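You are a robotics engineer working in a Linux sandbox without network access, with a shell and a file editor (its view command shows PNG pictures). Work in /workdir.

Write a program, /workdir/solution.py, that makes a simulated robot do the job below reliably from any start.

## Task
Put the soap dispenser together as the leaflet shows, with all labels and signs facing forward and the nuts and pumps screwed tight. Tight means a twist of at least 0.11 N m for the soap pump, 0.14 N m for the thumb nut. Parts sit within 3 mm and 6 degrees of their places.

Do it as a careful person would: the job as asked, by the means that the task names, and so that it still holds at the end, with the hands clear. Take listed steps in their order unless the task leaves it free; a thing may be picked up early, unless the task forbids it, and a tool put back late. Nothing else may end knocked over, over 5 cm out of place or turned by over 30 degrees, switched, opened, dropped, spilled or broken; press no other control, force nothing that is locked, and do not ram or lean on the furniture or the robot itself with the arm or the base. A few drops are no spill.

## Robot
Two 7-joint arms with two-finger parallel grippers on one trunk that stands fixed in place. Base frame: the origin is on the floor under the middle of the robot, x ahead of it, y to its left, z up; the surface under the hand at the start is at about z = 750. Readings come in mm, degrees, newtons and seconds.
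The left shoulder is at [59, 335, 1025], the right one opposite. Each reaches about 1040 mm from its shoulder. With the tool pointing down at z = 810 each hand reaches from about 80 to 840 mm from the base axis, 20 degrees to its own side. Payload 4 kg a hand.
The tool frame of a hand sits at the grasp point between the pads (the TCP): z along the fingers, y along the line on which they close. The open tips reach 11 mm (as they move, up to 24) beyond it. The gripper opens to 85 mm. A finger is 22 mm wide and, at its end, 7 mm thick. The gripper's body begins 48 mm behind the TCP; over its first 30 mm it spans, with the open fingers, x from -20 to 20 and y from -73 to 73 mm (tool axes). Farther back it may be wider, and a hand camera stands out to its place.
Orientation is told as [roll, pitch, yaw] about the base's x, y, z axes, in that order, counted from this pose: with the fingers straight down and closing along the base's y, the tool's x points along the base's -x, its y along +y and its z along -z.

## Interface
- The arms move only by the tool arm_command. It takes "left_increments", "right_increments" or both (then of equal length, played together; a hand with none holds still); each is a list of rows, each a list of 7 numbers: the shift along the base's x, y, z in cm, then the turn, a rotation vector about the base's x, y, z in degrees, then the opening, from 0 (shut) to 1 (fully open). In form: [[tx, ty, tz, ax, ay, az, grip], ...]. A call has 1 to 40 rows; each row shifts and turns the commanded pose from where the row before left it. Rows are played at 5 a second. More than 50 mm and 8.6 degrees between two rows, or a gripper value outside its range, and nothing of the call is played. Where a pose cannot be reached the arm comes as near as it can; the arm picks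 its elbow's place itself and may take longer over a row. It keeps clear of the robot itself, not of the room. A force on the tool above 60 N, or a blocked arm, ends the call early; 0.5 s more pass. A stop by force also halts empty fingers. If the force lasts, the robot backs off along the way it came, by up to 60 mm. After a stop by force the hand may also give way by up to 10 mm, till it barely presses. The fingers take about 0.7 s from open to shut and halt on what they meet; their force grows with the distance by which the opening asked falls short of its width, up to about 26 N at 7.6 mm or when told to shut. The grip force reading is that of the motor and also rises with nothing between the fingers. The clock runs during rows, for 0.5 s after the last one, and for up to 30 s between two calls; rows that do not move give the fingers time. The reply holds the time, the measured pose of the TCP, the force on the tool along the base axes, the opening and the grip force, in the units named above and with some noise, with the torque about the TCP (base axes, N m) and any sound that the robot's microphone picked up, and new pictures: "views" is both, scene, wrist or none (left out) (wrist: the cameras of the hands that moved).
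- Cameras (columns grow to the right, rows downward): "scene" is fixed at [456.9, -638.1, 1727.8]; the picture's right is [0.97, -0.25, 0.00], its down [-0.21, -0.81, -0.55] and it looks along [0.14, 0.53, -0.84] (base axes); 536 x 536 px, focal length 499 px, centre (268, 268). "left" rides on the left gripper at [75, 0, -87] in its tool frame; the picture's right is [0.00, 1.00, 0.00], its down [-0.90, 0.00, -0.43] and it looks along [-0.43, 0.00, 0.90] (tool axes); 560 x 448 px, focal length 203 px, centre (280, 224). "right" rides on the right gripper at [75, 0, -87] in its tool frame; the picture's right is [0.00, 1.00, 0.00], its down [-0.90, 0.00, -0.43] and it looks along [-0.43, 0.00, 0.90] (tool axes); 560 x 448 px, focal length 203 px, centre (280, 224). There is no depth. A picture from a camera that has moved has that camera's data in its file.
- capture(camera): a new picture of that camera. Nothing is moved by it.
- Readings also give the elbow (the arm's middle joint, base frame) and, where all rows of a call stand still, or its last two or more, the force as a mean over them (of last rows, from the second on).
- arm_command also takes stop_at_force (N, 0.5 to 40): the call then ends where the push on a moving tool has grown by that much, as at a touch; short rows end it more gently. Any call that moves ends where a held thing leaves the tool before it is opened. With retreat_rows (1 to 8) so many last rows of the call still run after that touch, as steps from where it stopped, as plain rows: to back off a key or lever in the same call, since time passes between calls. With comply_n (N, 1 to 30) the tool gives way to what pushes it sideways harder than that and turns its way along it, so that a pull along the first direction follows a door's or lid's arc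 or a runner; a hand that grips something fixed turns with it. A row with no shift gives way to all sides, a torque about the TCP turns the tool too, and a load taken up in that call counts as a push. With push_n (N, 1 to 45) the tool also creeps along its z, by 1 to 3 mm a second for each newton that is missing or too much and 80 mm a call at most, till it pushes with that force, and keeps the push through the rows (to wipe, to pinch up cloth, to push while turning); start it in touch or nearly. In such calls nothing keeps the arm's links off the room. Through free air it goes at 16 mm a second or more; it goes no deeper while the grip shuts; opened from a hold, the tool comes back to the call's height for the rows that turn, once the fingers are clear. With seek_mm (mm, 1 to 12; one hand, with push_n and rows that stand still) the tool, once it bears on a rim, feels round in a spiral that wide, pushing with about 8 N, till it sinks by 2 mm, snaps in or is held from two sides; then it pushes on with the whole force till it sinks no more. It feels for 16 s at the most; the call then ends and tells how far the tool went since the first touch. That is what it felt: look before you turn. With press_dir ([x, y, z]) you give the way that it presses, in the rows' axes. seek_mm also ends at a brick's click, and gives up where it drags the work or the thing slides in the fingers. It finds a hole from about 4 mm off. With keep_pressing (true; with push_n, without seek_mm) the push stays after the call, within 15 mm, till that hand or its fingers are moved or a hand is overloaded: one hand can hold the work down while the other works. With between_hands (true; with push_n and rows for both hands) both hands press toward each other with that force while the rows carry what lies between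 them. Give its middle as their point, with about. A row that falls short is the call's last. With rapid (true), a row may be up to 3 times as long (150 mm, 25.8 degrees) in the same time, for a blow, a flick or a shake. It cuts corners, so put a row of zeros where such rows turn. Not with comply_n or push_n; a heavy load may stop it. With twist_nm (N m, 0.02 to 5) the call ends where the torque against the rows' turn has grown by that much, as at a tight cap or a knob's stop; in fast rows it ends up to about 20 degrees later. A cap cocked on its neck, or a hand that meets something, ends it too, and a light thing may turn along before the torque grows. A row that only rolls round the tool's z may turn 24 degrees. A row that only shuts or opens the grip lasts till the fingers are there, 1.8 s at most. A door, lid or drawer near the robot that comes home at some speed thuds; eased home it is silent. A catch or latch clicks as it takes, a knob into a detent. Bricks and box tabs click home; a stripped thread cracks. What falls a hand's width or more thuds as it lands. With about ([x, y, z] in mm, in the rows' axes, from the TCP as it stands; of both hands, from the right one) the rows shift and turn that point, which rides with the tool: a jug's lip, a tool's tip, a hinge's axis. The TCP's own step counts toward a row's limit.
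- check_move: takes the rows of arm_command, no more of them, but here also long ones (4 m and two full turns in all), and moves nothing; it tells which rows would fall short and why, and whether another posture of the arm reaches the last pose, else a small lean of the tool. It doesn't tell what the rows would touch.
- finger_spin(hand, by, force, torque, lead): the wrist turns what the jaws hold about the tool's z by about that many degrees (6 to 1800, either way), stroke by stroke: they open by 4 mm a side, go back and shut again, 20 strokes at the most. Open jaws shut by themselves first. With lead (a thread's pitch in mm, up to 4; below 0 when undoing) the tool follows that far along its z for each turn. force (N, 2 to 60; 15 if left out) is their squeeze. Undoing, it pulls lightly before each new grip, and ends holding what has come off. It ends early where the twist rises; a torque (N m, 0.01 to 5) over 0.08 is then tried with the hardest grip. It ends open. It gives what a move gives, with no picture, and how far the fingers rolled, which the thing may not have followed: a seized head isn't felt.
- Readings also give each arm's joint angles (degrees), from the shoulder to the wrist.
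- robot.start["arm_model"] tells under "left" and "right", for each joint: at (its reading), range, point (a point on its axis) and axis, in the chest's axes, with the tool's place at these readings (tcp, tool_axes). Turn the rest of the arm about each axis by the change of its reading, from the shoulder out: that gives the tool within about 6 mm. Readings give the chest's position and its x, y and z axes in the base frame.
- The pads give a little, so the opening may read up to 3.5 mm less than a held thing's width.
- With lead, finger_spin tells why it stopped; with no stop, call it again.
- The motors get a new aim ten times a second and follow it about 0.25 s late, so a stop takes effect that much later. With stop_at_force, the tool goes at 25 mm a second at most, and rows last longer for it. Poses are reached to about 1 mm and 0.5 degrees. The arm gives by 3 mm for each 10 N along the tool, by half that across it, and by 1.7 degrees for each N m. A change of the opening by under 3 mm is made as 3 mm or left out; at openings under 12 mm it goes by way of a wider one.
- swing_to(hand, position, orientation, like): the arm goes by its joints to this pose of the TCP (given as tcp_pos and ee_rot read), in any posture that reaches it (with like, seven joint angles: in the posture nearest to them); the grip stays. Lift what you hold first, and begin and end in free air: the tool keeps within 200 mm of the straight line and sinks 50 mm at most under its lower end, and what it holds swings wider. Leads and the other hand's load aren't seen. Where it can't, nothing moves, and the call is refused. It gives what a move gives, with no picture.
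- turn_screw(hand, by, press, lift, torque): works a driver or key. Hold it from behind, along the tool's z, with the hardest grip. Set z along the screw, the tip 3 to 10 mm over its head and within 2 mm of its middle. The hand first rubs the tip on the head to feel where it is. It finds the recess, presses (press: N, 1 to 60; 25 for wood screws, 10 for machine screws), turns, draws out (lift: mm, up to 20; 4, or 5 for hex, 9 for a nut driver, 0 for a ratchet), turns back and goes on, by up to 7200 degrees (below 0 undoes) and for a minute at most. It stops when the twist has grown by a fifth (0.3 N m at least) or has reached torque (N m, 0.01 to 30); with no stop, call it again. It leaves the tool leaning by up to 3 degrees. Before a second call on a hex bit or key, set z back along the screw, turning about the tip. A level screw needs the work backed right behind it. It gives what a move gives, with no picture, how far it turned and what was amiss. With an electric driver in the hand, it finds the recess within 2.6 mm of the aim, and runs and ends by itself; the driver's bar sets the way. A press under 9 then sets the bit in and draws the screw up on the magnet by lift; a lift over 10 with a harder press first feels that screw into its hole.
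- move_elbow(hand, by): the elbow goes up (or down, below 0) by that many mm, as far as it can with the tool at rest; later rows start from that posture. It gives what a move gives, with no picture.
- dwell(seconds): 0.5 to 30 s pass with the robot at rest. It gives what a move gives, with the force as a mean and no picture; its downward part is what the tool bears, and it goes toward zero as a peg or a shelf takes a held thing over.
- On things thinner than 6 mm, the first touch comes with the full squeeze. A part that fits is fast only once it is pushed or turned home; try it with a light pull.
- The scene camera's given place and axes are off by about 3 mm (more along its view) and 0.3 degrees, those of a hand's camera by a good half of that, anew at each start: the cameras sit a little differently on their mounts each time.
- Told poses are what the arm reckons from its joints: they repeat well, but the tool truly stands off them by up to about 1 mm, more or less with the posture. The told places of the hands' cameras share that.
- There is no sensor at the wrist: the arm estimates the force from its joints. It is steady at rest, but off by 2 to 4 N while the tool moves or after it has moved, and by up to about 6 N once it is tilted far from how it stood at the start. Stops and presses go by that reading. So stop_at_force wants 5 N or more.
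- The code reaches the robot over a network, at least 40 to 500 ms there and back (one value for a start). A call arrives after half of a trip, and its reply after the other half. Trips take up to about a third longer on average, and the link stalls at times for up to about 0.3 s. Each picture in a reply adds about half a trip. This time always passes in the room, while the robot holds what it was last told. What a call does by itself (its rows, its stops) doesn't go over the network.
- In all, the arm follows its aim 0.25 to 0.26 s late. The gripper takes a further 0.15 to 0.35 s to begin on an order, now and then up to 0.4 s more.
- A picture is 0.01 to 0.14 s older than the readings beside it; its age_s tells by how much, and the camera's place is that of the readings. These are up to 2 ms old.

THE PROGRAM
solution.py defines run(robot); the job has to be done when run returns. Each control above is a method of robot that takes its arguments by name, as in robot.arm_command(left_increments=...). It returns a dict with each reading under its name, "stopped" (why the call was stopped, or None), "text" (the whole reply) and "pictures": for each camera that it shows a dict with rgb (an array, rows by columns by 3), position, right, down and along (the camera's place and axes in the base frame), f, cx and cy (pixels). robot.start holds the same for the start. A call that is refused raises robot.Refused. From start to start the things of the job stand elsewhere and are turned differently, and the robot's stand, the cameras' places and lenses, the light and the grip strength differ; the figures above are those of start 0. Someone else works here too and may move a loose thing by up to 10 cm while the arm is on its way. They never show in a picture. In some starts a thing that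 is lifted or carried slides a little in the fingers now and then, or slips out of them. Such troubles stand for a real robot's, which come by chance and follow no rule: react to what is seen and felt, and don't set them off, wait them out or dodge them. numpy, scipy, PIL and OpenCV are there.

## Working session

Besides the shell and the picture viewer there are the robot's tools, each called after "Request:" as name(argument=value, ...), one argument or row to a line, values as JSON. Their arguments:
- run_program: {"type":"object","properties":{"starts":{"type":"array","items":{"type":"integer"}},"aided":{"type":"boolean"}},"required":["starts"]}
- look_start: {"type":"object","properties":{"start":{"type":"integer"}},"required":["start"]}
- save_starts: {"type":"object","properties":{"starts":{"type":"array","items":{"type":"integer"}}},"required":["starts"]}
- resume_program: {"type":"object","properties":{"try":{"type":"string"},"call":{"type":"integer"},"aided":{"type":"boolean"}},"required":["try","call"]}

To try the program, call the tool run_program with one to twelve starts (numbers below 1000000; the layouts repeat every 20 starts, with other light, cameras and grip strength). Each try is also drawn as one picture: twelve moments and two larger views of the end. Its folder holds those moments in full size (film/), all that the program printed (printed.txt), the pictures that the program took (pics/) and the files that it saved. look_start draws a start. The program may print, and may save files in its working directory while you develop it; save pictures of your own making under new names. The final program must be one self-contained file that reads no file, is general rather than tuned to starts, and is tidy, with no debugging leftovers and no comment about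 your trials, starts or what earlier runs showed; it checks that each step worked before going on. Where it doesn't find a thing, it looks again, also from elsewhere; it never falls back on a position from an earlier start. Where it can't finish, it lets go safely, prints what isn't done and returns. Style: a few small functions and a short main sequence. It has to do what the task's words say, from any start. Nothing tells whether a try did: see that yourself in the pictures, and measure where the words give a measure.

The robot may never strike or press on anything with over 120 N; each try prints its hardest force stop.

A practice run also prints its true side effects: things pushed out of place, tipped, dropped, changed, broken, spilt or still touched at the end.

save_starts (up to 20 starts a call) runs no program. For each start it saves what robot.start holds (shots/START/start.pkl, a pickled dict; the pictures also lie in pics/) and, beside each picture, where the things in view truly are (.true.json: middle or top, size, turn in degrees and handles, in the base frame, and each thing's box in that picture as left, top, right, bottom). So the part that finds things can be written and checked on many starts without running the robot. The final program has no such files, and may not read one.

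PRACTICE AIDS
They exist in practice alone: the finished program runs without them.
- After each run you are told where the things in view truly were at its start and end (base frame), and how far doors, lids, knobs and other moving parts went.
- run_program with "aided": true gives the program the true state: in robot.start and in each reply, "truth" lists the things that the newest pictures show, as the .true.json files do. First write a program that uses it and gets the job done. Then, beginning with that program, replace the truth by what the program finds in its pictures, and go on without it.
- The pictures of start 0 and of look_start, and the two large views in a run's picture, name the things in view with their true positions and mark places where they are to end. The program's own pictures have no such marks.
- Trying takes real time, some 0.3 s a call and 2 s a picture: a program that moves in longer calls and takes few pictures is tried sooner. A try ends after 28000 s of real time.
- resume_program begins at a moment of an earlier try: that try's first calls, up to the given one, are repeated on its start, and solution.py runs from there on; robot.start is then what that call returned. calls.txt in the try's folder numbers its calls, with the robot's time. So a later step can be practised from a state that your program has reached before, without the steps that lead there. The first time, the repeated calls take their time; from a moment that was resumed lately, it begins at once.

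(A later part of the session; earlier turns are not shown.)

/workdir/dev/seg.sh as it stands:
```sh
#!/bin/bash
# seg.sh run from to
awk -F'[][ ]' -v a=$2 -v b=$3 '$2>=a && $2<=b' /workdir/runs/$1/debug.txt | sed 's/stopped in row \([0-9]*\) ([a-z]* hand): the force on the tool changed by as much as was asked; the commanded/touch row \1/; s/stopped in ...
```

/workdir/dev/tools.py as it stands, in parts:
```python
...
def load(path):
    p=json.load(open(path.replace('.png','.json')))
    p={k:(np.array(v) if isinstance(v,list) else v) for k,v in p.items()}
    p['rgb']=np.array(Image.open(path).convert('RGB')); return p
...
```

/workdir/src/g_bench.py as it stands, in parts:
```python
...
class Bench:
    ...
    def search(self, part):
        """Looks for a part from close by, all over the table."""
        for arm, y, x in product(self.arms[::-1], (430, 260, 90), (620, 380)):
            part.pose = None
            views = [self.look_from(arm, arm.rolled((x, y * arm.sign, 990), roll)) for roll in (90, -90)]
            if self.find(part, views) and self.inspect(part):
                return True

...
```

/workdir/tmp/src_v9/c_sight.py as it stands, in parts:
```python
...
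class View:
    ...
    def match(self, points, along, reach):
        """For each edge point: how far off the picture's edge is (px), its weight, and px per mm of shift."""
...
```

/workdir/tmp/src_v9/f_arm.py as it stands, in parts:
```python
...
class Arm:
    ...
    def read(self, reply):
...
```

Request:
run_program(
  starts=[142,143,144,145,146,147,148,149,150,151,152,153],
  aided=true,
)

```text
start 142: the program ran to its end; ended at 1163 s after 365 calls; force stops 0; side effects: none; picture: runs/062_start142/film.png
truly, at the start (base frame, mm): dispenser stand middle [407.0, -11.0, 817.0], turned -103.0 degrees; shampoo refill middle [484.0, 214.0, 825.0], turned 97.0 degrees; shampoo sign middle [380.0, 320.0, 772.0], turned -90.0 degrees; conditioner refill middle [495.0, 398.0, 825.0], turned -95.0 degrees; conditioner sign middle [380.0, 248.0, 772.0], turned -90.0 degrees; body wash refill middle [633.0, 275.0, 774.0], turned -18.0 degrees; body wash sign middle [380.0, 392.0, 772.0], turned -90.0 degrees; lock plate middle [549.0, -5.0, 774.0], turned -96.0 degrees; soap pump middle [508.0, -251.0, 842.0], turned -92.0 degrees; soap pump middle [506.0, -321.0, 842.0], turned -92.0 degrees; soap pump middle [504.0, -391.0, 842.0], turned -92.0 degrees; thumb nut middle [305.0, -388.0, 757.0], turned -42.0 degrees; thumb nut middle [565.0, -267.0, 765.0], turned -156.0 degrees; refill board middle [455.0, 320.0, 758.0], turned -90.0 degrees; plate rest middle [549.0, -5.0, 760.0], turned -96.0 degrees; pump board middle [474.0, -320.0, 809.0], turned -92.0 degrees
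truly, at the end (base frame, mm): dispenser stand middle [407.0, -11.0, 817.0], turned -103.0 degrees; shampoo refill middle [569.0, 214.0, 781.0], turned 42.0 degrees; conditioner refill middle [421.0, -14.0, 829.0], turned -103.0 degrees; body wash refill middle [406.0, -82.0, 829.0], turned -103.0 degrees; body wash sign middle [380.0, 392.0, 772.0], turned -90.0 degrees; lock plate middle [549.0, -5.0, 774.0], turned -96.0 degrees; soap pump middle [508.0, -251.0, 842.0], turned -92.0 degrees; soap pump middle [506.0, -321.0, 842.0], turned -92.0 degrees; soap pump middle [504.0, -391.0, 842.0], turned -92.0 degrees; thumb nut middle [305.0, -388.0, 757.0], turned -42.0 degrees; thumb nut middle [565.0, -267.0, 765.0], turned -156.0 degrees; pump board middle [474.0, -320.0, 809.0], turned -92.0 degrees; refill board middle [455.0, 320.0, 758.0], turned -90.0 degrees
shampoo refill it slipped out of the fingers
shampoo refill it slipped out of the fingers
shampoo refill the arm fell short
shampoo refill the arm fell short
shampoo refill the arm fell short
conditioner refill it slipped out of the fingers
body wash refill it slipped out of the fingers
body wash refill it slipped out of the fingers
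Not done: shampoo refill

start 143: the program ran to its end; ended at 1205 s after 384 calls; force stops 0; side effects: none; picture: runs/062_start143/film.png
truly, at the start (base frame, mm): dispenser stand middle [377.0, -69.0, 817.0], turned -123.0 degrees; shampoo refill middle [435.0, 199.0, 825.0], turned 74.0 degrees; shampoo sign middle [380.0, 220.0, 772.0], turned -90.0 degrees; conditioner refill middle [495.0, 298.0, 825.0], turned -95.0 degrees; conditioner sign middle [380.0, 148.0, 772.0], turned -90.0 degrees; body wash refill middle [515.0, 220.0, 825.0], turned -87.0 degrees; body wash sign middle [380.0, 292.0, 772.0], turned -90.0 degrees; lock plate middle [565.0, -89.0, 774.0], turned -87.0 degrees; soap pump middle [508.0, -306.0, 842.0], turned -96.0 degrees; soap pump middle [501.0, -375.0, 842.0], turned -96.0 degrees; soap pump middle [495.0, -445.0, 842.0], turned -96.0 degrees; thumb nut middle [369.0, -470.0, 765.0], turned -142.0 degrees; thumb nut middle [346.0, -393.0, 757.0], turned -119.0 degrees; refill board middle [455.0, 220.0, 758.0], turned -90.0 degrees; pump board middle [470.0, -372.0, 809.0], turned -96.0 degrees; plate rest middle [565.0, -89.0, 760.0], turned -87.0 degrees
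truly, at the end (base frame, mm): dispenser stand middle [377.0, -69.0, 817.0], turned -123.0 degrees; shampoo refill middle [428.0, -19.0, 829.0], turned -123.0 degrees; shampoo sign middle [380.0, 220.0, 772.0], turned -90.0 degrees; conditioner refill middle [389.0, -77.0, 829.0], turned -123.0 degrees; conditioner sign middle [339.0, 147.0, 752.0], turned -89.0 degrees; body wash refill middle [350.0, -135.0, 829.0], turned -123.0 degrees; body wash sign middle [380.0, 292.0, 772.0], turned -90.0 degrees; lock plate middle [565.0, -89.0, 774.0], turned -87.0 degrees; soap pump middle [508.0, -306.0, 842.0], turned -96.0 degrees; soap pump middle [501.0, -375.0, 842.0], turned -96.0 degrees; soap pump middle [495.0, -445.0, 842.0], turned -96.0 degrees; thumb nut middle [369.0, -470.0, 765.0], turned -142.0 degrees; thumb nut middle [346.0, -393.0, 757.0], turned -119.0 degrees; pump board middle [470.0, -372.0, 809.0], turned -96.0 degrees
shampoo refill it slipped out of the fingers
shampoo refill it slipped out of the fingers
conditioner refill it slipped out of the fingers
body wash refill it slipped out of the fingers
body wash refill it slipped out of the fingers
The dispenser is complete.

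start 144: the program ran to its end; ended at 1439 s after 446 calls; force stops 0; side effects: none; picture: runs/062_start144/film.png
truly, at the start (base frame, mm): dispenser stand middle [430.0, 54.0, 817.0], turned -112.0 degrees; shampoo refill middle [560.0, 166.0, 779.0], turned -177.0 degrees; shampoo sign middle [430.0, 370.0, 772.0], turned -90.0 degrees; conditioner refill middle [545.0, 448.0, 825.0], turned -95.0 degrees; conditioner sign middle [430.0, 298.0, 772.0], turned -90.0 degrees; body wash refill middle [565.0, 370.0, 825.0], turned -87.0 degrees; body wash sign middle [430.0, 442.0, 772.0], turned -90.0 degrees; lock plate middle [634.0, 59.0, 774.0], turned -90.0 degrees; soap pump middle [459.0, -161.0, 842.0], turned -90.0 degrees; soap pump middle [458.0, -231.0, 842.0], turned -90.0 degrees; soap pump middle [457.0, -301.0, 842.0], turned -90.0 degrees; thumb nut middle [456.0, -370.0, 757.0], turned 76.0 degrees; thumb nut middle [408.0, -369.0, 757.0], turned 0.0 degrees; refill board middle [505.0, 370.0, 758.0], turned -90.0 degrees; pump board middle [426.0, -231.0, 809.0], turned -90.0 degrees; plate rest middle [634.0, 59.0, 760.0], turned -90.0 degrees
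truly, at the end (base frame, mm): dispenser stand middle [430.0, 54.0, 817.0], turned -112.0 degrees; shampoo refill middle [472.0, 114.0, 829.0], turned -112.0 degrees; shampoo sign middle [430.0, 370.0, 772.0], turned -90.0 degrees; conditioner refill middle [427.0, 9.0, 808.0], turned -115.0 degrees; conditioner sign middle [430.0, 298.0, 772.0], turned -90.0 degrees; body wash refill middle [504.0, 295.0, 825.0], turned 34.0 degrees; body wash sign middle [430.0, 442.0, 772.0], turned -90.0 degrees; lock plate middle [636.0, 59.0, 774.0], turned -90.0 degrees; soap pump middle [459.0, -161.0, 842.0], turned -90.0 degrees; soap pump middle [458.0, -231.0, 842.0], turned -90.0 degrees; soap pump middle [457.0, -301.0, 842.0], turned -90.0 degrees; thumb nut middle [456.0, -370.0, 757.0], turned 76.0 degrees; thumb nut middle [408.0, -369.0, 757.0], turned 0.0 degrees; refill board middle [505.0, 370.0, 758.0], turned -90.0 degrees; pump board middle [426.0, -231.0, 809.0], turned -90.0 degrees
shampoo refill it slipped out of the fingers
shampoo refill it slipped out of the fingers
conditioner refill it slipped out of the fingers
conditioner refill it is nowhere to be seen
body wash refill it slipped out of the fingers
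body wash refill it slipped out of the fingers
body wash refill something is in the way
body wash refill something is in the way
body wash refill something is in the way
Not done: conditioner refill, body wash refill

start 145: the program ran to its end; ended at 1380 s after 448 calls; force stops 0; side effects: none; picture: runs/062_start145/film.png
truly, at the start (base frame, mm): dispenser stand middle [449.0, -37.0, 817.0], turned -81.0 degrees; shampoo refill middle [474.0, 162.0, 825.0], turned 81.0 degrees; shampoo sign middle [430.0, 270.0, 772.0], turned -90.0 degrees; conditioner refill middle [545.0, 348.0, 825.0], turned -95.0 degrees; conditioner sign middle [430.0, 198.0, 772.0], turned -90.0 degrees; body wash refill middle [565.0, 270.0, 825.0], turned -87.0 degrees; body wash sign middle [430.0, 342.0, 772.0], turned -90.0 degrees; lock plate middle [616.0, -18.0, 774.0], turned -80.0 degrees; soap pump middle [526.0, -306.0, 842.0], turned -82.0 degrees; soap pump middle [536.0, -375.0, 842.0], turned -82.0 degrees; soap pump middle [546.0, -445.0, 842.0], turned -82.0 degrees; thumb nut middle [440.0, -473.0, 765.0], turned 37.0 degrees; thumb nut middle [500.0, -238.0, 757.0], turned -119.0 degrees; pump board middle [504.0, -380.0, 809.0], turned -82.0 degrees; plate rest middle [616.0, -18.0, 760.0], turned -80.0 degrees; dispenser leaflet middle [810.0, -139.0, 883.0], turned -85.0 degrees
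truly, at the end (base frame, mm): dispenser stand middle [449.0, -37.0, 817.0], turned -81.0 degrees; shampoo refill middle [454.0, 34.0, 829.0], turned -81.0 degrees; shampoo sign middle [396.0, 267.0, 757.0], turned -99.0 degrees; conditioner refill middle [464.0, -36.0, 829.0], turned -81.0 degrees; conditioner sign middle [426.0, 198.0, 772.0], turned -90.0 degrees; body wash refill middle [475.0, -104.0, 829.0], turned -82.0 degrees; lock plate middle [616.0, -18.0, 774.0], turned -80.0 degrees; soap pump middle [526.0, -306.0, 842.0], turned -82.0 degrees; soap pump middle [536.0, -375.0, 842.0], turned -82.0 degrees; soap pump middle [546.0, -445.0, 842.0], turned -82.0 degrees; thumb nut middle [440.0, -473.0, 765.0], turned 37.0 degrees; thumb nut middle [500.0, -238.0, 757.0], turned -119.0 degrees; pump board middle [504.0, -380.0, 809.0], turned -82.0 degrees; refill board middle [505.0, 270.0, 758.0], turned -90.0 degrees
shampoo refill it slipped out of the fingers
shampoo refill it slipped out of the fingers
conditioner refill it slipped out of the fingers
conditioner refill it slipped out of the fingers
body wash refill it slipped out of the fingers
body wash refill it slipped out of the fingers
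The dispenser is complete.

start 146: the program ran to its end; ended at 1066 s after 309 calls; force stops 0; side effects: soap bottle2 on the floor; picture: runs/062_start146/film.png
truly, at the start (base frame, mm): dispenser stand middle [427.0, -35.0, 817.0], turned -135.0 degrees; shampoo refill middle [543.0, 128.0, 774.0], turned 178.0 degrees; shampoo sign middle [430.0, 320.0, 772.0], turned -90.0 degrees; conditioner refill middle [545.0, 398.0, 825.0], turned -95.0 degrees; conditioner sign middle [430.0, 248.0, 772.0], turned -90.0 degrees; body wash refill middle [565.0, 320.0, 825.0], turned -87.0 degrees; body wash sign middle [430.0, 392.0, 772.0], turned -90.0 degrees; lock plate middle [628.0, -22.0, 774.0], turned -92.0 degrees; soap pump middle [530.0, -237.0, 842.0], turned -89.0 degrees; soap pump middle [532.0, -307.0, 842.0], turned -89.0 degrees; soap pump middle [533.0, -377.0, 842.0], turned -89.0 degrees; thumb nut middle [614.0, -331.0, 757.0], turned 27.0 degrees; thumb nut middle [631.0, -262.0, 757.0], turned 38.0 degrees; pump board middle [500.0, -308.0, 809.0], turned -89.0 degrees; refill board middle [505.0, 320.0, 758.0], turned -90.0 degrees; plate rest middle [628.0, -21.0, 760.0], turned -92.0 degrees
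truly, at the end (base frame, mm): dispenser stand middle [427.0, -35.0, 817.0], turned -135.0 degrees; shampoo refill middle [487.0, 4.0, 829.0], turned -135.0 degrees; shampoo sign middle [430.0, 320.0, 772.0], turned -90.0 degrees; conditioner refill middle [438.0, -45.0, 829.0], turned -135.0 degrees; conditioner sign middle [430.0, 248.0, 772.0], turned -90.0 degrees; body wash sign middle [430.0, 392.0, 772.0], turned -90.0 degrees; lock plate middle [628.0, -22.0, 774.0], turned -92.0 degrees; soap pump middle [530.0, -237.0, 842.0], turned -89.0 degrees; soap pump middle [532.0, -307.0, 842.0], turned -89.0 degrees; soap pump middle [533.0, -377.0, 842.0], turned -89.0 degrees; thumb nut middle [614.0, -331.0, 757.0], turned 27.0 degrees; thumb nut middle [631.0, -262.0, 757.0], turned 38.0 degrees; pump board middle [500.0, -308.0, 809.0], turned -89.0 degrees; refill board middle [505.0, 320.0, 758.0], turned -90.0 degrees
shampoo refill it slipped out of the fingers
shampoo refill it slipped out of the fingers
conditioner refill it slipped out of the fingers
body wash refill it slipped out of the fingers
body wash refill it is nowhere to be seen
Not done: body wash refill

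start 147: the program ran to its end; ended at 1721 s after 541 calls; force stops 1, the hardest at 60 N; side effects: none; picture: runs/062_start147/film.png
truly, at the start (base frame, mm): dispenser stand middle [406.0, -62.0, 817.0], turned 96.0 degrees; shampoo refill middle [471.0, 170.0, 825.0], turned -169.0 degrees; shampoo sign middle [330.0, 270.0, 772.0], turned -90.0 degrees; conditioner refill middle [445.0, 348.0, 825.0], turned -95.0 degrees; conditioner sign middle [330.0, 198.0, 772.0], turned -90.0 degrees; body wash refill middle [465.0, 270.0, 825.0], turned -87.0 degrees; body wash sign middle [330.0, 342.0, 772.0], turned -90.0 degrees; lock plate middle [520.0, -45.0, 774.0], turned -90.0 degrees; soap pump middle [469.0, -295.0, 842.0], turned -80.0 degrees; soap pump middle [482.0, -364.0, 842.0], turned -80.0 degrees; soap pump middle [494.0, -432.0, 842.0], turned -80.0 degrees; thumb nut middle [404.0, -360.0, 765.0], turned 137.0 degrees; thumb nut middle [414.0, -470.0, 765.0], turned 156.0 degrees; pump board middle [450.0, -369.0, 809.0], turned -80.0 degrees; refill board middle [405.0, 270.0, 758.0], turned -90.0 degrees; plate rest middle [520.0, -45.0, 760.0], turned -90.0 degrees
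truly, at the end (base frame, mm): dispenser stand middle [406.0, -62.0, 817.0], turned 96.0 degrees; shampoo refill middle [398.0, -134.0, 829.0], turned 95.0 degrees; shampoo sign middle [330.0, 270.0, 772.0], turned -90.0 degrees; conditioner refill middle [391.0, -64.0, 829.0], turned 96.0 degrees; conditioner sign middle [330.0, 198.0, 772.0], turned -90.0 degrees; body wash refill middle [385.0, 6.0, 829.0], turned 97.0 degrees; body wash sign middle [330.0, 342.0, 772.0], turned -90.0 degrees; lock plate middle [533.0, -47.0, 774.0], turned -95.0 degrees; soap pump middle [469.0, -295.0, 842.0], turned -80.0 degrees; soap pump middle [482.0, -364.0, 842.0], turned -80.0 degrees; soap pump middle [494.0, -432.0, 842.0], turned -80.0 degrees; thumb nut middle [404.0, -360.0, 765.0], turned 137.0 degrees; thumb nut middle [414.0, -470.0, 765.0], turned 156.0 degrees; pump board middle [450.0, -369.0, 809.0], turned -80.0 degrees; refill board middle [405.0, 270.0, 758.0], turned -90.0 degrees
shampoo refill it slipped out of the fingers
shampoo refill it slipped out of the fingers
shampoo refill the fingers did not close on it
conditioner refill it slipped out of the fingers
conditioner refill it slipped out of the fingers
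conditioner refill it slipped out of the fingers
body wash refill it slipped out of the fingers
body wash refill it slipped out of the fingers
The dispenser is complete.

start 148: the program ran to its end; ended at 1120 s after 381 calls; force stops 0; side effects: none; picture: runs/062_start148/film.png
truly, at the start (base frame, mm): dispenser stand middle [453.0, -29.0, 817.0], turned 100.0 degrees; shampoo refill middle [585.0, 193.0, 825.0], turned 130.0 degrees; shampoo sign middle [430.0, 270.0, 772.0], turned -90.0 degrees; conditioner refill middle [545.0, 348.0, 825.0], turned -95.0 degrees; conditioner sign middle [430.0, 198.0, 772.0], turned -90.0 degrees; body wash refill middle [565.0, 270.0, 825.0], turned -87.0 degrees; body wash sign middle [430.0, 342.0, 772.0], turned -90.0 degrees; lock plate middle [605.0, -13.0, 774.0], turned -77.0 degrees; soap pump middle [565.0, -295.0, 842.0], turned -103.0 degrees; soap pump middle [549.0, -364.0, 842.0], turned -103.0 degrees; soap pump middle [533.0, -432.0, 842.0], turned -103.0 degrees; thumb nut middle [447.0, -294.0, 765.0], turned -6.0 degrees; thumb nut middle [410.0, -421.0, 765.0], turned 3.0 degrees; refill board middle [505.0, 270.0, 758.0], turned -90.0 degrees; plate rest middle [605.0, -13.0, 760.0], turned -77.0 degrees; pump board middle [518.0, -356.0, 809.0], turned -103.0 degrees
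truly, at the end (base frame, mm): dispenser stand middle [452.0, -29.0, 817.0], turned 100.0 degrees; shampoo refill middle [649.0, 54.0, 790.0], turned 72.0 degrees; shampoo sign middle [430.0, 277.0, 772.0], turned -91.0 degrees; conditioner refill middle [438.0, -31.0, 829.0], turned 100.0 degrees; conditioner sign middle [430.0, 205.0, 772.0], turned -91.0 degrees; body wash refill middle [426.0, 38.0, 829.0], turned 100.0 degrees; body wash sign middle [431.0, 349.0, 772.0], turned -91.0 degrees; lock plate middle [608.0, -13.0, 774.0], turned -80.0 degrees; soap pump middle [565.0, -295.0, 842.0], turned -103.0 degrees; soap pump middle [549.0, -364.0, 842.0], turned -103.0 degrees; soap pump middle [533.0, -432.0, 842.0], turned -103.0 degrees; thumb nut middle [447.0, -294.0, 765.0], turned -6.0 degrees; thumb nut middle [410.0, -421.0, 765.0], turned 3.0 degrees; pump board middle [518.0, -356.0, 809.0], turned -103.0 degrees; refill board middle [505.0, 277.0, 758.0], turned -91.0 degrees
shampoo refill it slipped out of the fingers
shampoo refill it is nowhere to be seen
conditioner refill it slipped out of the fingers
conditioner refill it slipped out of the fingers
body wash refill it slipped out of the fingers
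body wash refill it slipped out of the fingers
body wash refill the fingers met something
body wash refill the arm fell short
Not done: shampoo refill

start 149: the program ran to its end; ended at 1295 s after 432 calls; force stops 0; side effects: none; picture: runs/062_start149/film.png
truly, at the start (base frame, mm): dispenser stand middle [488.0, -113.0, 817.0], turned 61.0 degrees; shampoo refill middle [541.0, 178.0, 825.0], turned 117.0 degrees; shampoo sign middle [480.0, 170.0, 772.0], turned -90.0 degrees; conditioner refill middle [717.0, 132.0, 817.0], turned 87.0 degrees; conditioner sign middle [480.0, 98.0, 772.0], turned -90.0 degrees; body wash refill middle [615.0, 170.0, 825.0], turned -87.0 degrees; body wash sign middle [480.0, 242.0, 772.0], turned -90.0 degrees; lock plate middle [660.0, -141.0, 774.0], turned -90.0 degrees; soap pump middle [622.0, -355.0, 842.0], turned -95.0 degrees; soap pump middle [617.0, -425.0, 842.0], turned -95.0 degrees; soap pump middle [611.0, -495.0, 842.0], turned -95.0 degrees; thumb nut middle [447.0, -340.0, 757.0], turned 10.0 degrees; thumb nut middle [450.0, -414.0, 757.0], turned -53.0 degrees; refill board middle [555.0, 170.0, 758.0], turned -90.0 degrees
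truly, at the end (base frame, mm): dispenser stand middle [488.0, -113.0, 817.0], turned 61.0 degrees; shampoo refill middle [441.0, -166.0, 829.0], turned 62.0 degrees; shampoo sign middle [479.0, 170.0, 772.0], turned -90.0 degrees; conditioner refill middle [849.0, 147.0, 774.0], turned -81.0 degrees; conditioner sign middle [475.0, 98.0, 772.0], turned -90.0 degrees; body wash refill middle [508.0, -44.0, 829.0], turned 62.0 degrees; body wash sign middle [480.0, 242.0, 772.0], turned -90.0 degrees; lock plate middle [662.0, -142.0, 774.0], turned -91.0 degrees; soap pump middle [622.0, -355.0, 842.0], turned -95.0 degrees; soap pump middle [617.0, -425.0, 842.0], turned -95.0 degrees; soap pump middle [611.0, -495.0, 842.0], turned -95.0 degrees; thumb nut middle [447.0, -340.0, 757.0], turned 10.0 degrees; thumb nut middle [450.0, -414.0, 757.0], turned -53.0 degrees; pump board middle [585.0, -423.0, 809.0], turned -95.0 degrees
shampoo refill it slipped out of the fingers
shampoo refill it slipped out of the fingers
conditioner refill it slipped out of the fingers
conditioner refill it slipped out of the fingers
conditioner refill it is nowhere to be seen
body wash refill it slipped out of the fingers
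body wash refill it slipped out of the fingers
body wash refill the body wash refill has been moved
Not done: conditioner refill

start 150: the program ran to its end; ended at 1345 s after 394 calls; force stops 0; side effects: none; picture: runs/062_start150/film.png
truly, at the start (base frame, mm): dispenser stand middle [388.0, -97.0, 817.0], turned -89.0 degrees; shampoo refill middle [447.0, 132.0, 825.0], turned -164.0 degrees; shampoo sign middle [380.0, 220.0, 772.0], turned -90.0 degrees; conditioner refill middle [495.0, 298.0, 825.0], turned -95.0 degrees; conditioner sign middle [380.0, 148.0, 772.0], turned -90.0 degrees; body wash refill middle [515.0, 220.0, 825.0], turned -87.0 degrees; body wash sign middle [380.0, 292.0, 772.0], turned -90.0 degrees; lock plate middle [539.0, -58.0, 774.0], turned -91.0 degrees; soap pump middle [487.0, -335.0, 842.0], turned -90.0 degrees; soap pump middle [487.0, -405.0, 842.0], turned -90.0 degrees; soap pump middle [487.0, -475.0, 842.0], turned -90.0 degrees; thumb nut middle [510.0, -285.0, 762.0], turned 179.0 degrees; thumb nut middle [357.0, -281.0, 761.0], turned -173.0 degrees; pump board middle [455.0, -405.0, 809.0], turned -90.0 degrees; dispenser leaflet middle [751.0, -161.0, 883.0], turned -90.0 degrees; plate rest middle [539.0, -58.0, 760.0], turned -91.0 degrees
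truly, at the end (base frame, mm): dispenser stand middle [388.0, -97.0, 817.0], turned -89.0 degrees; shampoo refill middle [400.0, -27.0, 829.0], turned -89.0 degrees; shampoo sign middle [380.0, 220.0, 772.0], turned -90.0 degrees; conditioner refill middle [403.0, -97.0, 829.0], turned -88.0 degrees; conditioner sign middle [380.0, 148.0, 772.0], turned -90.0 degrees; body wash refill middle [479.0, -185.0, 774.0], turned 179.0 degrees; body wash sign middle [380.0, 292.0, 772.0], turned -90.0 degrees; lock plate middle [545.0, -59.0, 774.0], turned -92.0 degrees; soap pump middle [487.0, -335.0, 842.0], turned -90.0 degrees; soap pump middle [487.0, -405.0, 842.0], turned -90.0 degrees; soap pump middle [487.0, -475.0, 842.0], turned -90.0 degrees; thumb nut middle [510.0, -285.0, 762.0], turned 179.0 degrees; thumb nut middle [357.0, -281.0, 761.0], turned -173.0 degrees; pump board middle [455.0, -405.0, 809.0], turned -90.0 degrees
shampoo refill it slipped out of the fingers
shampoo refill it slipped out of the fingers
conditioner refill it slipped out of the fingers
body wash refill it slipped out of the fingers
body wash refill it slipped out of the fingers
body wash refill the arm fell short
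body wash refill the arm fell short
body wash refill the arm fell short
Not done: body wash refill

start 151: the program ran to its end; ended at 1006 s after 323 calls; force stops 0; side effects: none; picture: runs/062_start151/film.png
truly, at the start (base frame, mm): dispenser stand middle [330.0, -76.0, 817.0], turned -138.0 degrees; shampoo refill middle [392.0, 215.0, 825.0], turned 68.0 degrees; shampoo sign middle [330.0, 220.0, 772.0], turned -90.0 degrees; conditioner refill middle [445.0, 298.0, 825.0], turned -95.0 degrees; conditioner sign middle [330.0, 148.0, 772.0], turned -90.0 degrees; body wash refill middle [465.0, 220.0, 825.0], turned -87.0 degrees; body wash sign middle [330.0, 292.0, 772.0], turned -90.0 degrees; lock plate middle [520.0, -95.0, 774.0], turned -90.0 degrees; soap pump middle [477.0, -322.0, 842.0], turned -103.0 degrees; soap pump middle [462.0, -390.0, 842.0], turned -103.0 degrees; soap pump middle [447.0, -459.0, 842.0], turned -103.0 degrees; thumb nut middle [276.0, -298.0, 757.0], turned -115.0 degrees; thumb nut middle [423.0, -316.0, 765.0], turned -93.0 degrees; pump board middle [431.0, -383.0, 809.0], turned -103.0 degrees; refill board middle [405.0, 220.0, 758.0], turned -90.0 degrees; dispenser leaflet middle [721.0, -155.0, 883.0], turned -77.0 degrees
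truly, at the end (base frame, mm): dispenser stand middle [330.0, -76.0, 817.0], turned -138.0 degrees; shampoo refill middle [391.0, -40.0, 829.0], turned -138.0 degrees; shampoo sign middle [326.0, 219.0, 772.0], turned -90.0 degrees; conditioner refill middle [335.0, 251.0, 806.0], turned 49.0 degrees; conditioner sign middle [330.0, 148.0, 772.0], turned -90.0 degrees; body wash refill middle [288.0, -134.0, 829.0], turned -138.0 degrees; lock plate middle [520.0, -95.0, 774.0], turned -90.0 degrees; soap pump middle [477.0, -322.0, 842.0], turned -103.0 degrees; soap pump middle [462.0, -390.0, 842.0], turned -103.0 degrees; soap pump middle [447.0, -459.0, 842.0], turned -103.0 degrees; thumb nut middle [276.0, -298.0, 757.0], turned -115.0 degrees; thumb nut middle [423.0, -316.0, 765.0], turned -93.0 degrees; pump board middle [431.0, -383.0, 809.0], turned -103.0 degrees
shampoo refill it slipped out of the fingers
shampoo refill it slipped out of the fingers
shampoo refill the shampoo refill has been moved
conditioner refill it slipped out of the fingers
conditioner refill it is nowhere to be seen
body wash refill it slipped out of the fingers
Not done: conditioner refill

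start 152: the program ran to its end; ended at 1257 s after 407 calls; force stops 0; side effects: none; picture: runs/062_start152/film.png
truly, at the start (base frame, mm): dispenser stand middle [360.0, -35.0, 817.0], turned 91.0 degrees; shampoo refill middle [461.0, 76.0, 778.0], turned -179.0 degrees; shampoo sign middle [330.0, 270.0, 772.0], turned -90.0 degrees; conditioner refill middle [445.0, 348.0, 825.0], turned -95.0 degrees; conditioner sign middle [330.0, 198.0, 772.0], turned -90.0 degrees; body wash refill middle [465.0, 270.0, 825.0], turned -87.0 degrees; body wash sign middle [330.0, 342.0, 772.0], turned -90.0 degrees; lock plate middle [526.0, -33.0, 774.0], turned -87.0 degrees; soap pump middle [427.0, -329.0, 842.0], turned -96.0 degrees; soap pump middle [419.0, -398.0, 842.0], turned -96.0 degrees; soap pump middle [412.0, -468.0, 842.0], turned -96.0 degrees; thumb nut middle [285.0, -289.0, 761.0], turned -94.0 degrees; thumb nut middle [485.0, -240.0, 757.0], turned -132.0 degrees; refill board middle [405.0, 270.0, 758.0], turned -90.0 degrees; pump board middle [388.0, -395.0, 809.0], turned -96.0 degrees; plate rest middle [526.0, -33.0, 760.0], turned -87.0 degrees
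truly, at the end (base frame, mm): dispenser stand middle [360.0, -35.0, 817.0], turned 91.0 degrees; shampoo refill middle [346.0, -105.0, 829.0], turned 91.0 degrees; shampoo sign middle [330.0, 270.0, 772.0], turned -90.0 degrees; conditioner refill middle [243.0, 123.0, 774.0], turned -153.0 degrees; conditioner sign middle [330.0, 198.0, 772.0], turned -90.0 degrees; body wash refill middle [344.0, 35.0, 829.0], turned 91.0 degrees; body wash sign middle [330.0, 342.0, 772.0], turned -90.0 degrees; lock plate middle [527.0, -33.0, 774.0], turned -87.0 degrees; soap pump middle [427.0, -329.0, 842.0], turned -96.0 degrees; soap pump middle [419.0, -398.0, 842.0], turned -96.0 degrees; soap pump middle [412.0, -468.0, 842.0], turned -96.0 degrees; thumb nut middle [285.0, -289.0, 761.0], turned -94.0 degrees; thumb nut middle [486.0, -242.0, 757.0], turned -134.0 degrees; pump board middle [388.0, -395.0, 809.0], turned -96.0 degrees; refill board middle [405.0, 270.0, 758.0], turned -90.0 degrees
shampoo refill the shampoo refill has been moved
shampoo refill it slipped out of the fingers
shampoo refill it slipped out of the fingers
conditioner refill it slipped out of the fingers
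conditioner refill it is nowhere to be seen
body wash refill it slipped out of the fingers
body wash refill it slipped out of the fingers
Not done: conditioner refill

start 153: the program ran to its end; ended at 1497 s after 486 calls; force stops 0; side effects: none; picture: runs/062_start153/film.png
truly, at the start (base frame, mm): dispenser stand middle [558.0, -24.0, 817.0], turned -88.0 degrees; shampoo refill middle [542.0, 256.0, 825.0], turned -1.0 degrees; shampoo sign middle [480.0, 320.0, 772.0], turned -90.0 degrees; conditioner refill middle [595.0, 398.0, 825.0], turned -95.0 degrees; conditioner sign middle [480.0, 248.0, 772.0], turned -90.0 degrees; body wash refill middle [615.0, 320.0, 825.0], turned -87.0 degrees; body wash sign middle [480.0, 392.0, 772.0], turned -90.0 degrees; lock plate middle [702.0, -46.0, 774.0], turned -81.0 degrees; soap pump middle [609.0, -268.0, 842.0], turned -99.0 degrees; soap pump middle [598.0, -337.0, 842.0], turned -99.0 degrees; soap pump middle [586.0, -406.0, 842.0], turned -99.0 degrees; thumb nut middle [489.0, -216.0, 765.0], turned 167.0 degrees; pump board middle [566.0, -332.0, 809.0], turned -99.0 degrees; refill board middle [555.0, 320.0, 758.0], turned -90.0 degrees
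truly, at the end (base frame, mm): dispenser stand middle [558.0, -24.0, 817.0], turned -88.0 degrees; shampoo refill middle [571.0, 47.0, 829.0], turned -88.0 degrees; shampoo sign middle [480.0, 320.0, 772.0], turned -90.0 degrees; conditioner refill middle [573.0, -23.0, 829.0], turned -88.0 degrees; conditioner sign middle [480.0, 248.0, 772.0], turned -90.0 degrees; body wash refill middle [575.0, -93.0, 829.0], turned -89.0 degrees; body wash sign middle [480.0, 392.0, 772.0], turned -90.0 degrees; lock plate middle [714.0, -54.0, 774.0], turned -91.0 degrees; soap pump middle [609.0, -268.0, 842.0], turned -99.0 degrees; soap pump middle [598.0, -337.0, 842.0], turned -99.0 degrees; soap pump middle [586.0, -406.0, 842.0], turned -99.0 degrees; thumb nut middle [664.0, -348.0, 765.0], turned 45.0 degrees; thumb nut middle [489.0, -216.0, 765.0], turned 167.0 degrees; pump board middle [566.0, -332.0, 809.0], turned -99.0 degrees; refill board middle [555.0, 320.0, 758.0], turned -90.0 degrees
shampoo refill it slipped out of the fingers
shampoo refill it slipped out of the fingers
conditioner refill it slipped out of the fingers
conditioner refill it slipped out of the fingers
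body wash refill it slipped out of the fingers
body wash refill it slipped out of the fingers
The dispenser is complete.
```

```bash
cd /workdir && cat > tmp/d1.py <<'E'
import pickle,glob,re,sys,numpy as np
for f in sorted(sum([glob.glob(f'runs/{p}_*') for p in sys.argv[1:]],[])):
    d=pickle.load(open(f+'/looks.pkl','rb')); L=open(f+'/debug.txt').read().split('\n')
    for i,line in enumerate(L):
        if m:=re.match(r'\[(\d+) \d+s\] DROP (.* refill)',line):
            n,name=int(m[1]),m[2]
            T=[t for l in d['looks'] if n<l['n']<n+25 for t in l['truth'] if t['name']==name]; t=T[0] if T else None
            j=next((k for k in range(i+1,len(L)) if ' DROP ' in L[k] or 'RESULT' in L[k]),len(L)-1)
            F=[x for x in L[i:j] if 'find '+name in x]; tr=[x.split('TROUBLE ')[1].split(' @')[0] for x in L[i+2:j] if 'TROUBLE' in x]
            first=re.search(r'v (\w+) q (\S+)',F[0]); e=re.search(r'ERR (\[.*\])',F[0])
            bad='False' in L[j] and 'RESULT' in L[j]
            if bad or tr or not e or np.abs(eval(re.sub(r'\s+',',',e[1].replace('[ ','[').replace('[ ','[').replace(' ]',']').replace(' ]',']')).replace('[,','['))).max()>4:
                print(f[10:],n,name[:5],t and ([int(x) for x in t['centre']],t['tilt']),first[1],first[2],e and e[1],'FAIL' if bad else 'ok',set(tr) or '')
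            else: print('.',end='')
E
python3 tmp/d1.py 062; grep -c " DROP " runs/062_*/debug.txt | cut -d: -f2 | paste -sd+ | bc
```

```text
.tart142 88 shamp ([568, 213, 781], 86) True 0.00/0.77 [ 0.1 -0.3 -0.6] FAIL {'the arm fell short'}
..........tart144 212 condi ([427, 7, 808], 90) False 0.30/0.35 None FAIL {'it is nowhere to be seen'}
.tart144 296 body  ([378, 255, 778], 90) True 0.00/0.82 [ 0.7  0.5 -0. ] ok {'something is in the way'}
.........tart146 291 body  ([324, -119, 24], 90) False 0.00/0.03 None FAIL {'it is nowhere to be seen'}
.tart147 98 shamp ([464, 73, 783], 90) True 0.00/0.71 [ 0.1 -0.3 -1.6] ok {'the fingers did not close on it'}
....tart148 55 shamp ([644, 58, 791], 111) False 0.00/0.40 None FAIL {'it is nowhere to be seen'}
...tart148 315 body  ([480, 145, 780], 90) True 0.00/0.75 [-0.5  0.2 -0.2] ok {'the fingers met something', 'the arm fell short'}
...tart149 241 condi ([849, 147, 774], 90) True 0.00/0.47 [16.4  4.1 -0. ] FAIL {'it is nowhere to be seen'}
.tart149 345 body  ([562, -151, 779], 90) True 0.00/0.70 [-0.1  0.2 -1. ] ok {'the body wash refill has been moved'}
....tart150 291 body  ([477, -190, 782], 90) True 0.00/0.79 [ 0.8  0.3 -0.7] ok {'the arm fell short'}
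.tart151 96 shamp ([339, 40, 785], 110) True 0.00/0.77 [1.  0.2 0.8] ok {'the shampoo refill has been moved'}
tart151 211 condi ([335, 251, 806], 76) False 0.00/0.33 None FAIL {'it is nowhere to be seen'}
...tart152 212 condi ([282, 106, 787], 113) True 0.00/0.79 [-0.5  0.8 -0.3] FAIL {'it is nowhere to be seen'}
........bash: bc: command not found
```

```bash
cd /workdir && S() { echo "=== $1"; dev/seg.sh 062_start$1 $2 $3 210 | grep -v "IN_PLACE\|orient\|find [lrpsc][a-z ]*\(nut\|pump\|sign\|board\|plate\|leaflet\|stand\)\|find body wash [ps]\|find leaflet\|find stand" | tail -${4:-16}; }; S 142 100 150 22; S 150 300 400 30; S 149 250 300 14; S 152 222 290 24
```

```text
=== 142
[113 377s]  look l 579.9,199.7,972.4 lean -11,-4 yaw -48 roll 123/143
[113 377s]   find shampoo refill 1 v True q 0.85/0.85 n1 612.9,162.4,776.1 y41.8 t86.1 ERR [ 0.4 -0.1 -0.3] y-0 T86 0.2s
[116 387s]  look l 582.3,199.0,846.9 lean -11,-4 yaw -48 roll 115/141
[116 387s]   find shampoo refill 2 v True q 0.84/0.84 n1 613.1,162.3,775.3 y41.8 t85.8 ERR [ 0.5 -0.3 -0.8] y-0 T86 0.4s
[119 395s]  picked shampoo refill l 582.6,198.9,823.1 lean -11,-4 yaw -48 roll 113/140 gap 48.0
[121 405s]    > l  left hand out of reach, approached as far as the arm can: row 20 (row 20: joint 4, 6 at its end (1 is at the shoulder); short by 5.0 mm and 4.0 degrees) [431.9, 66.7, 1006.8] F [-1.2, -1.4, -
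[121 405s] TROUBLE the arm fell short @ follow<travel<look_from<home_in<put<advance<assemble<run
[124 421s]    > l touch row 6 p [582.9, 199.4, 794.9] F [0.2, -1.0, -0.1] [0.31, 0.28, 0.11] gap 48.0
[124 421s]  let go l 582.9,199.4,794.9 lean -11,-4 yaw -48 roll 157/140 -214.1,165.5,25.4 y144.4 t85.6
[129 428s]  look l 571.8,273.0,974.6 lean -0,0 yaw -92 roll 114/100
[131 436s]  look l 529.8,169.1,974.5 lean 0,-0 yaw 47 roll -69/-107
[131 436s]   find shampoo refill 2 v True q 0.82/0.82 n1 613.6,162.9,775.2 y41.9 t85.8 ERR [-0.1  0.2 -0.9] y-0 T86 0.4s
[131 436s] PLAN shampoo refill left grip [ -0.  -15.9  49.3  75.   -0.  -90. ]  to stand -70.0,16.0,12.0 y0.0 t0.0 rolls 140 -155 1.0s
[136 453s]  look l 581.4,199.5,971.6 lean -11,-4 yaw -48 roll 116/143
[136 453s]   find shampoo refill 1 v True q 0.85/0.85 n1 614.0,163.4,775.8 y42.1 t86.2 ERR [ 0.2  0.7 -0.7] y0 T86 0.2s
[141 467s]  look l 582.1,199.9,846.3 lean -11,-5 yaw -48 roll 135/141
[141 467s]   find shampoo refill 2 v True q 0.84/0.84 n1 614.0,163.2,775.6 y41.9 t85.9 ERR [ 0.2  0.5 -0.6] y-0 T86 0.4s
[144 475s]  picked shampoo refill l 582.6,199.6,822.6 lean -11,-4 yaw -48 roll 133/140 gap 48.0
[146 484s]    > l  left hand out of reach, approached as far as the arm can: row 20 (row 20: joint 4, 6 at its end (1 is at the shoulder); short by 5.0 mm and 4.0 degrees) [433.1, 66.5, 1006.8] F [-0.5, -3.1, -
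[146 484s] TROUBLE the arm fell short @ follow<travel<look_from<home_in<put<advance<assemble<run
[149 501s]    > l touch row 6 p [583.4, 199.3, 794.5] F [0.0, -0.1, 0.7] [0.03, 0.13, 0.19] gap 48.0
[149 501s]  let go l 583.4,199.3,794.5 lean -11,-4 yaw -48 roll 157/139 -213.8,166.5,25.4 y144.2 t85.7
=== 150
[344 1160s]  look r 492.6,-244.9,974.5 lean -0,0 yaw 102 roll -104/-97
[346 1168s]  look r 430.6,-149.3,974.7 lean 0,-0 yaw -38 roll 67/108
[346 1168s]   find body wash refill 2 v True q 0.76/0.76 n1 482.3,-118.5,774.0 y178.2 t90.0 ERR [ 1.2  1.  -0. ] y-1 T90 0.4s
[346 1168s] PLAN body wash refill right grip [ -0.  -28.5  45.   90.   -0.  -90. ]  to stand 70.0,16.0,12.0 y0.0 t0.0 rolls -125 125 1.3s
[351 1186s]  look r 480.9,-164.4,968.5 lean 0,0 yaw 88 roll -99/-121
[351 1186s]   find body wash refill 1 v True q 0.81/0.81 n1 481.0,-119.2,774.0 y178.5 t90.0 ERR [ 0.2  0.3 -0. ] y-0 T90 0.2s
[354 1196s]  look r 480.4,-165.2,830.6 lean 0,-0 yaw 88 roll -92/-123
[354 1196s]   find body wash refill 2 v True q 0.84/0.84 n1 480.9,-119.1,774.0 y178.6 t90.0 ERR [ 0.3  0.4 -0. ] y-0 T90 0.3s
[357 1204s]  picked body wash refill r 480.0,-164.0,830.9 lean -0,-0 yaw 89 roll -92/-124 gap 48.0
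[360 1218s]    > r  right hand out of reach, approached as far as the arm can: row 1 (row 1: joint 4 at its end (1 is at the shoulder); short by 8.0 mm and 8.0 degrees) [408.2, -166.3, 1034.9] F [-1.5, -1.1, -3
[360 1218s] TROUBLE the arm fell short @ follow<travel<look_from<home_in<put<advance<assemble<run
[364 1239s]    > r touch row 6  [480.2, -162.1, 803.3] F [-0.3, 1.1, -2.2] [-0.24, -0.07, 0.0] gap 48.0
[364 1239s]  let go r 480.2,-162.1,803.3 lean 0,-0 yaw 89 roll -143/-125 22.5,93.9,24.6 y-92.9 t90.3
[369 1247s]  look r 492.5,-243.4,975.1 lean -0,0 yaw 102 roll -111/-97
[371 1255s]  look r 431.1,-148.8,975.2 lean 0,0 yaw -37 roll 61/109
[371 1255s]   find body wash refill 2 v True q 0.79/0.79 n1 482.0,-117.1,774.0 y178.4 t90.0 ERR [ 1.1  0.4 -0. ] y-1 T90 0.4s
[371 1255s] PLAN body wash refill right grip [ -0.  -28.5  45.   90.   -0.  -90. ]  to stand 70.0,16.0,12.0 y0.0 t0.0 rolls -125 125 4.5s
[376 1277s]  look r 480.7,-160.9,969.2 lean -0,-0 yaw 89 roll -100/-121
[376 1277s]   find body wash refill 1 v True q 0.82/0.82 n1 481.0,-117.9,774.0 y178.8 t90.0 ERR [ 0.6 -0.4 -0. ] y-0 T90 0.2s
[379 1287s]  look r 480.5,-162.2,830.8 lean 0,0 yaw 89 roll -93/-124
[379 1287s]   find body wash refill 2 v True q 0.84/0.84 n1 481.0,-117.7,774.0 y178.8 t90.0 ERR [ 0.6 -0.1 -0. ] y-0 T90 0.4s
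[382 1294s]  picked body wash refill r 480.1,-162.3,830.1 lean 0,0 yaw 89 roll -92/-124 gap 48.0
[385 1309s]    > r  right hand out of reach, approached as far as the arm can: row 1 (row 1: joint 4 at its end (1 is at the shoulder); short by 8.0 mm and 8.0 degrees) [408.3, -164.9, 1034.1] F [-2.3, -1.1, -4
[385 1309s] TROUBLE the arm fell short @ follow<travel<look_from<home_in<put<advance<assemble<run
[385 1309s] ===== RESULT body wash refill None
[385 1309s] ===== parking
[389 1330s]    > r touch row 6  [480.8, -161.2, 802.5] F [-2.1, 1.5, -1.6] [-0.39, -0.33, 0.07] gap 48.0
[389 1330s]  let go r 480.8,-161.2,802.5 lean -0,-0 yaw 89 roll -144/-125 21.5,94.1,24.8 y-92.6 t90.0
[394 1344s] ===== done parking True
[394 1344s] END cpu 459
=== 149
[280 857s]   find body wash refill 6 v True q 0.85/0.85 n1 613.9,171.3,758.1 y-87.1 t0.0 ERR [-0.1  0.3  0.6] y1 T0 0.4s
[280 857s] PLAN body wash refill left grip [  0.   -0.  133.2   0.    0.  165. ]  to stand 70.0,16.0,12.0 y0.0 t0.0 rolls -80 92 1.6s
[286 873s]  look l 613.0,172.3,973.9 lean 0,0 yaw 78 roll -67/-81
[286 873s]   find body wash refill 1 v True q 0.88/0.88 n1 613.6,171.5,758.0 y-87.5 t0.0 ERR [-0.4  0.5  0.5] y1 T0 0.2s
[289 878s]  look l 613.2,172.1,931.1 lean 0,0 yaw 78 roll -66/-81
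[289 878s]   find body wash refill 2 v True q 0.89/0.89 n1 613.7,171.6,758.0 y-87.6 t0.0 ERR [-0.3  0.6  0.5] y0 T0 0.2s
[292 884s]  picked body wash refill l 613.8,171.9,919.6 lean 0,0 yaw 78 roll -66/-81 gap 23.1
[294 888s]    > l  heard: thud [573.9, 93.1, 1084.0] F [-0.4, 0.3, 0.6] [-0.14, 0.05, 0.0] gap 33.3
[294 888s] DROP body wash refill 2 7 l 573.9,93.1,1084.0 lean 0,-0 yaw 132 roll -12/-19
[294 888s] TROUBLE it slipped out of the fingers @ _dropping<follow<travel<look_from<home_in<put<advance<assemble
[294 888s]  let go l 573.9,93.1,1084.0 lean 0,-0 yaw 132 roll -12/-19 None
[296 891s] SURVEY
[298 894s]  look l 450.4,119.8,1059.4 lean -0,0 yaw 90 roll -44/-55
[300 898s]  look l 540.2,260.1,1059.4 lean 0,-0 yaw 180 roll 17/14
=== 152
[254 790s]  look l 465.0,269.6,929.8 lean -0,0 yaw -132 roll 41/66
[254 790s]   find body wash refill 2 v True q 0.87/0.87 n1 464.7,269.8,758.0 y-87.0 t0.0 ERR [-0.3 -0.2  0.5] y-0 T0 0.2s
[257 796s]  picked body wash refill l 465.0,269.5,919.2 lean -0,-0 yaw -132 roll 40/66 gap 23.0
[259 803s]    > l  heard: thud [360.5, 65.6, 1083.9] F [0.7, 1.1, 0.2] [-0.25, 0.17, 0.07] gap 33.5
[259 803s] DROP body wash refill 15 20 l 360.5,65.6,1083.9 lean 0,0 yaw 69 roll -70/-63
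[259 803s] TROUBLE it slipped out of the fingers @ _dropping<follow<travel<look_from<home_in<put<advance<assemble
[259 803s]  let go l 360.5,65.6,1083.9 lean 0,0 yaw 69 roll -70/-63 None
[261 806s] SURVEY
[263 808s]  look l 450.5,120.3,1060.0 lean 0,0 yaw 90 roll -66/-55
[265 812s]  look l 539.8,259.3,1060.0 lean -0,0 yaw 180 roll -4/14
[267 816s]  look l 450.2,330.2,1060.1 lean -0,0 yaw -90 roll 75/97
[271 826s]  look r 449.8,-120.4,1059.7 lean -0,-0 yaw -90 roll 57/55
[273 830s]  look r 539.7,-259.9,1059.2 lean 0,0 yaw 180 roll -6/-14
[275 835s]  look r 449.5,-329.8,1060.0 lean -0,-0 yaw 90 roll -85/-98
[275 835s]   find body wash refill 6 v True q 0.00/0.82 n17 397.3,148.3,782.0 y74.2 t90.0 ERR [-0.1  0.2  0. ] y-87 T90 17.1s
[279 873s]  look l 434.4,268.8,975.8 lean 0,0 yaw -106 roll 79/92
[281 880s]  look l 370.4,176.0,976.5 lean 0,-0 yaw 34 roll -114/-110
[281 880s]   find body wash refill 2 v True q 0.89/0.89 n1 397.4,148.6,782.0 y-170.9 t90.0 ERR [-0.   0.5  0. ] y28 T90 0.5s
[283 886s]  look l 467.0,177.4,975.1 lean -0,0 yaw 144 roll -14/-7
[283 886s]   find body wash refill 3 v True q 0.90/0.90 n1 397.4,148.6,782.0 y-154.0 t90.0 ERR [-0.1  0.6  0. ] y45 T90 0.3s
[286 895s]  look l 423.2,152.3,852.6 lean 0,-0 yaw 95 roll -51/-48
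[286 895s]   find body wash refill 4 v True q 0.90/0.90 n1 397.5,148.6,782.0 y114.1 t90.0 ERR [-0.   0.6 -0. ] y-47 T90 0.5s
[290 908s]  look l 476.3,227.1,851.8 lean -0,-0 yaw -165 roll 24/39
[290 908s]   find body wash refill 5 v True q 0.89/0.89 n1 397.4,148.6,782.0 y2.9 t90.0 ERR [-0.1  0.6  0. ] y-158 T90 0.5s
```

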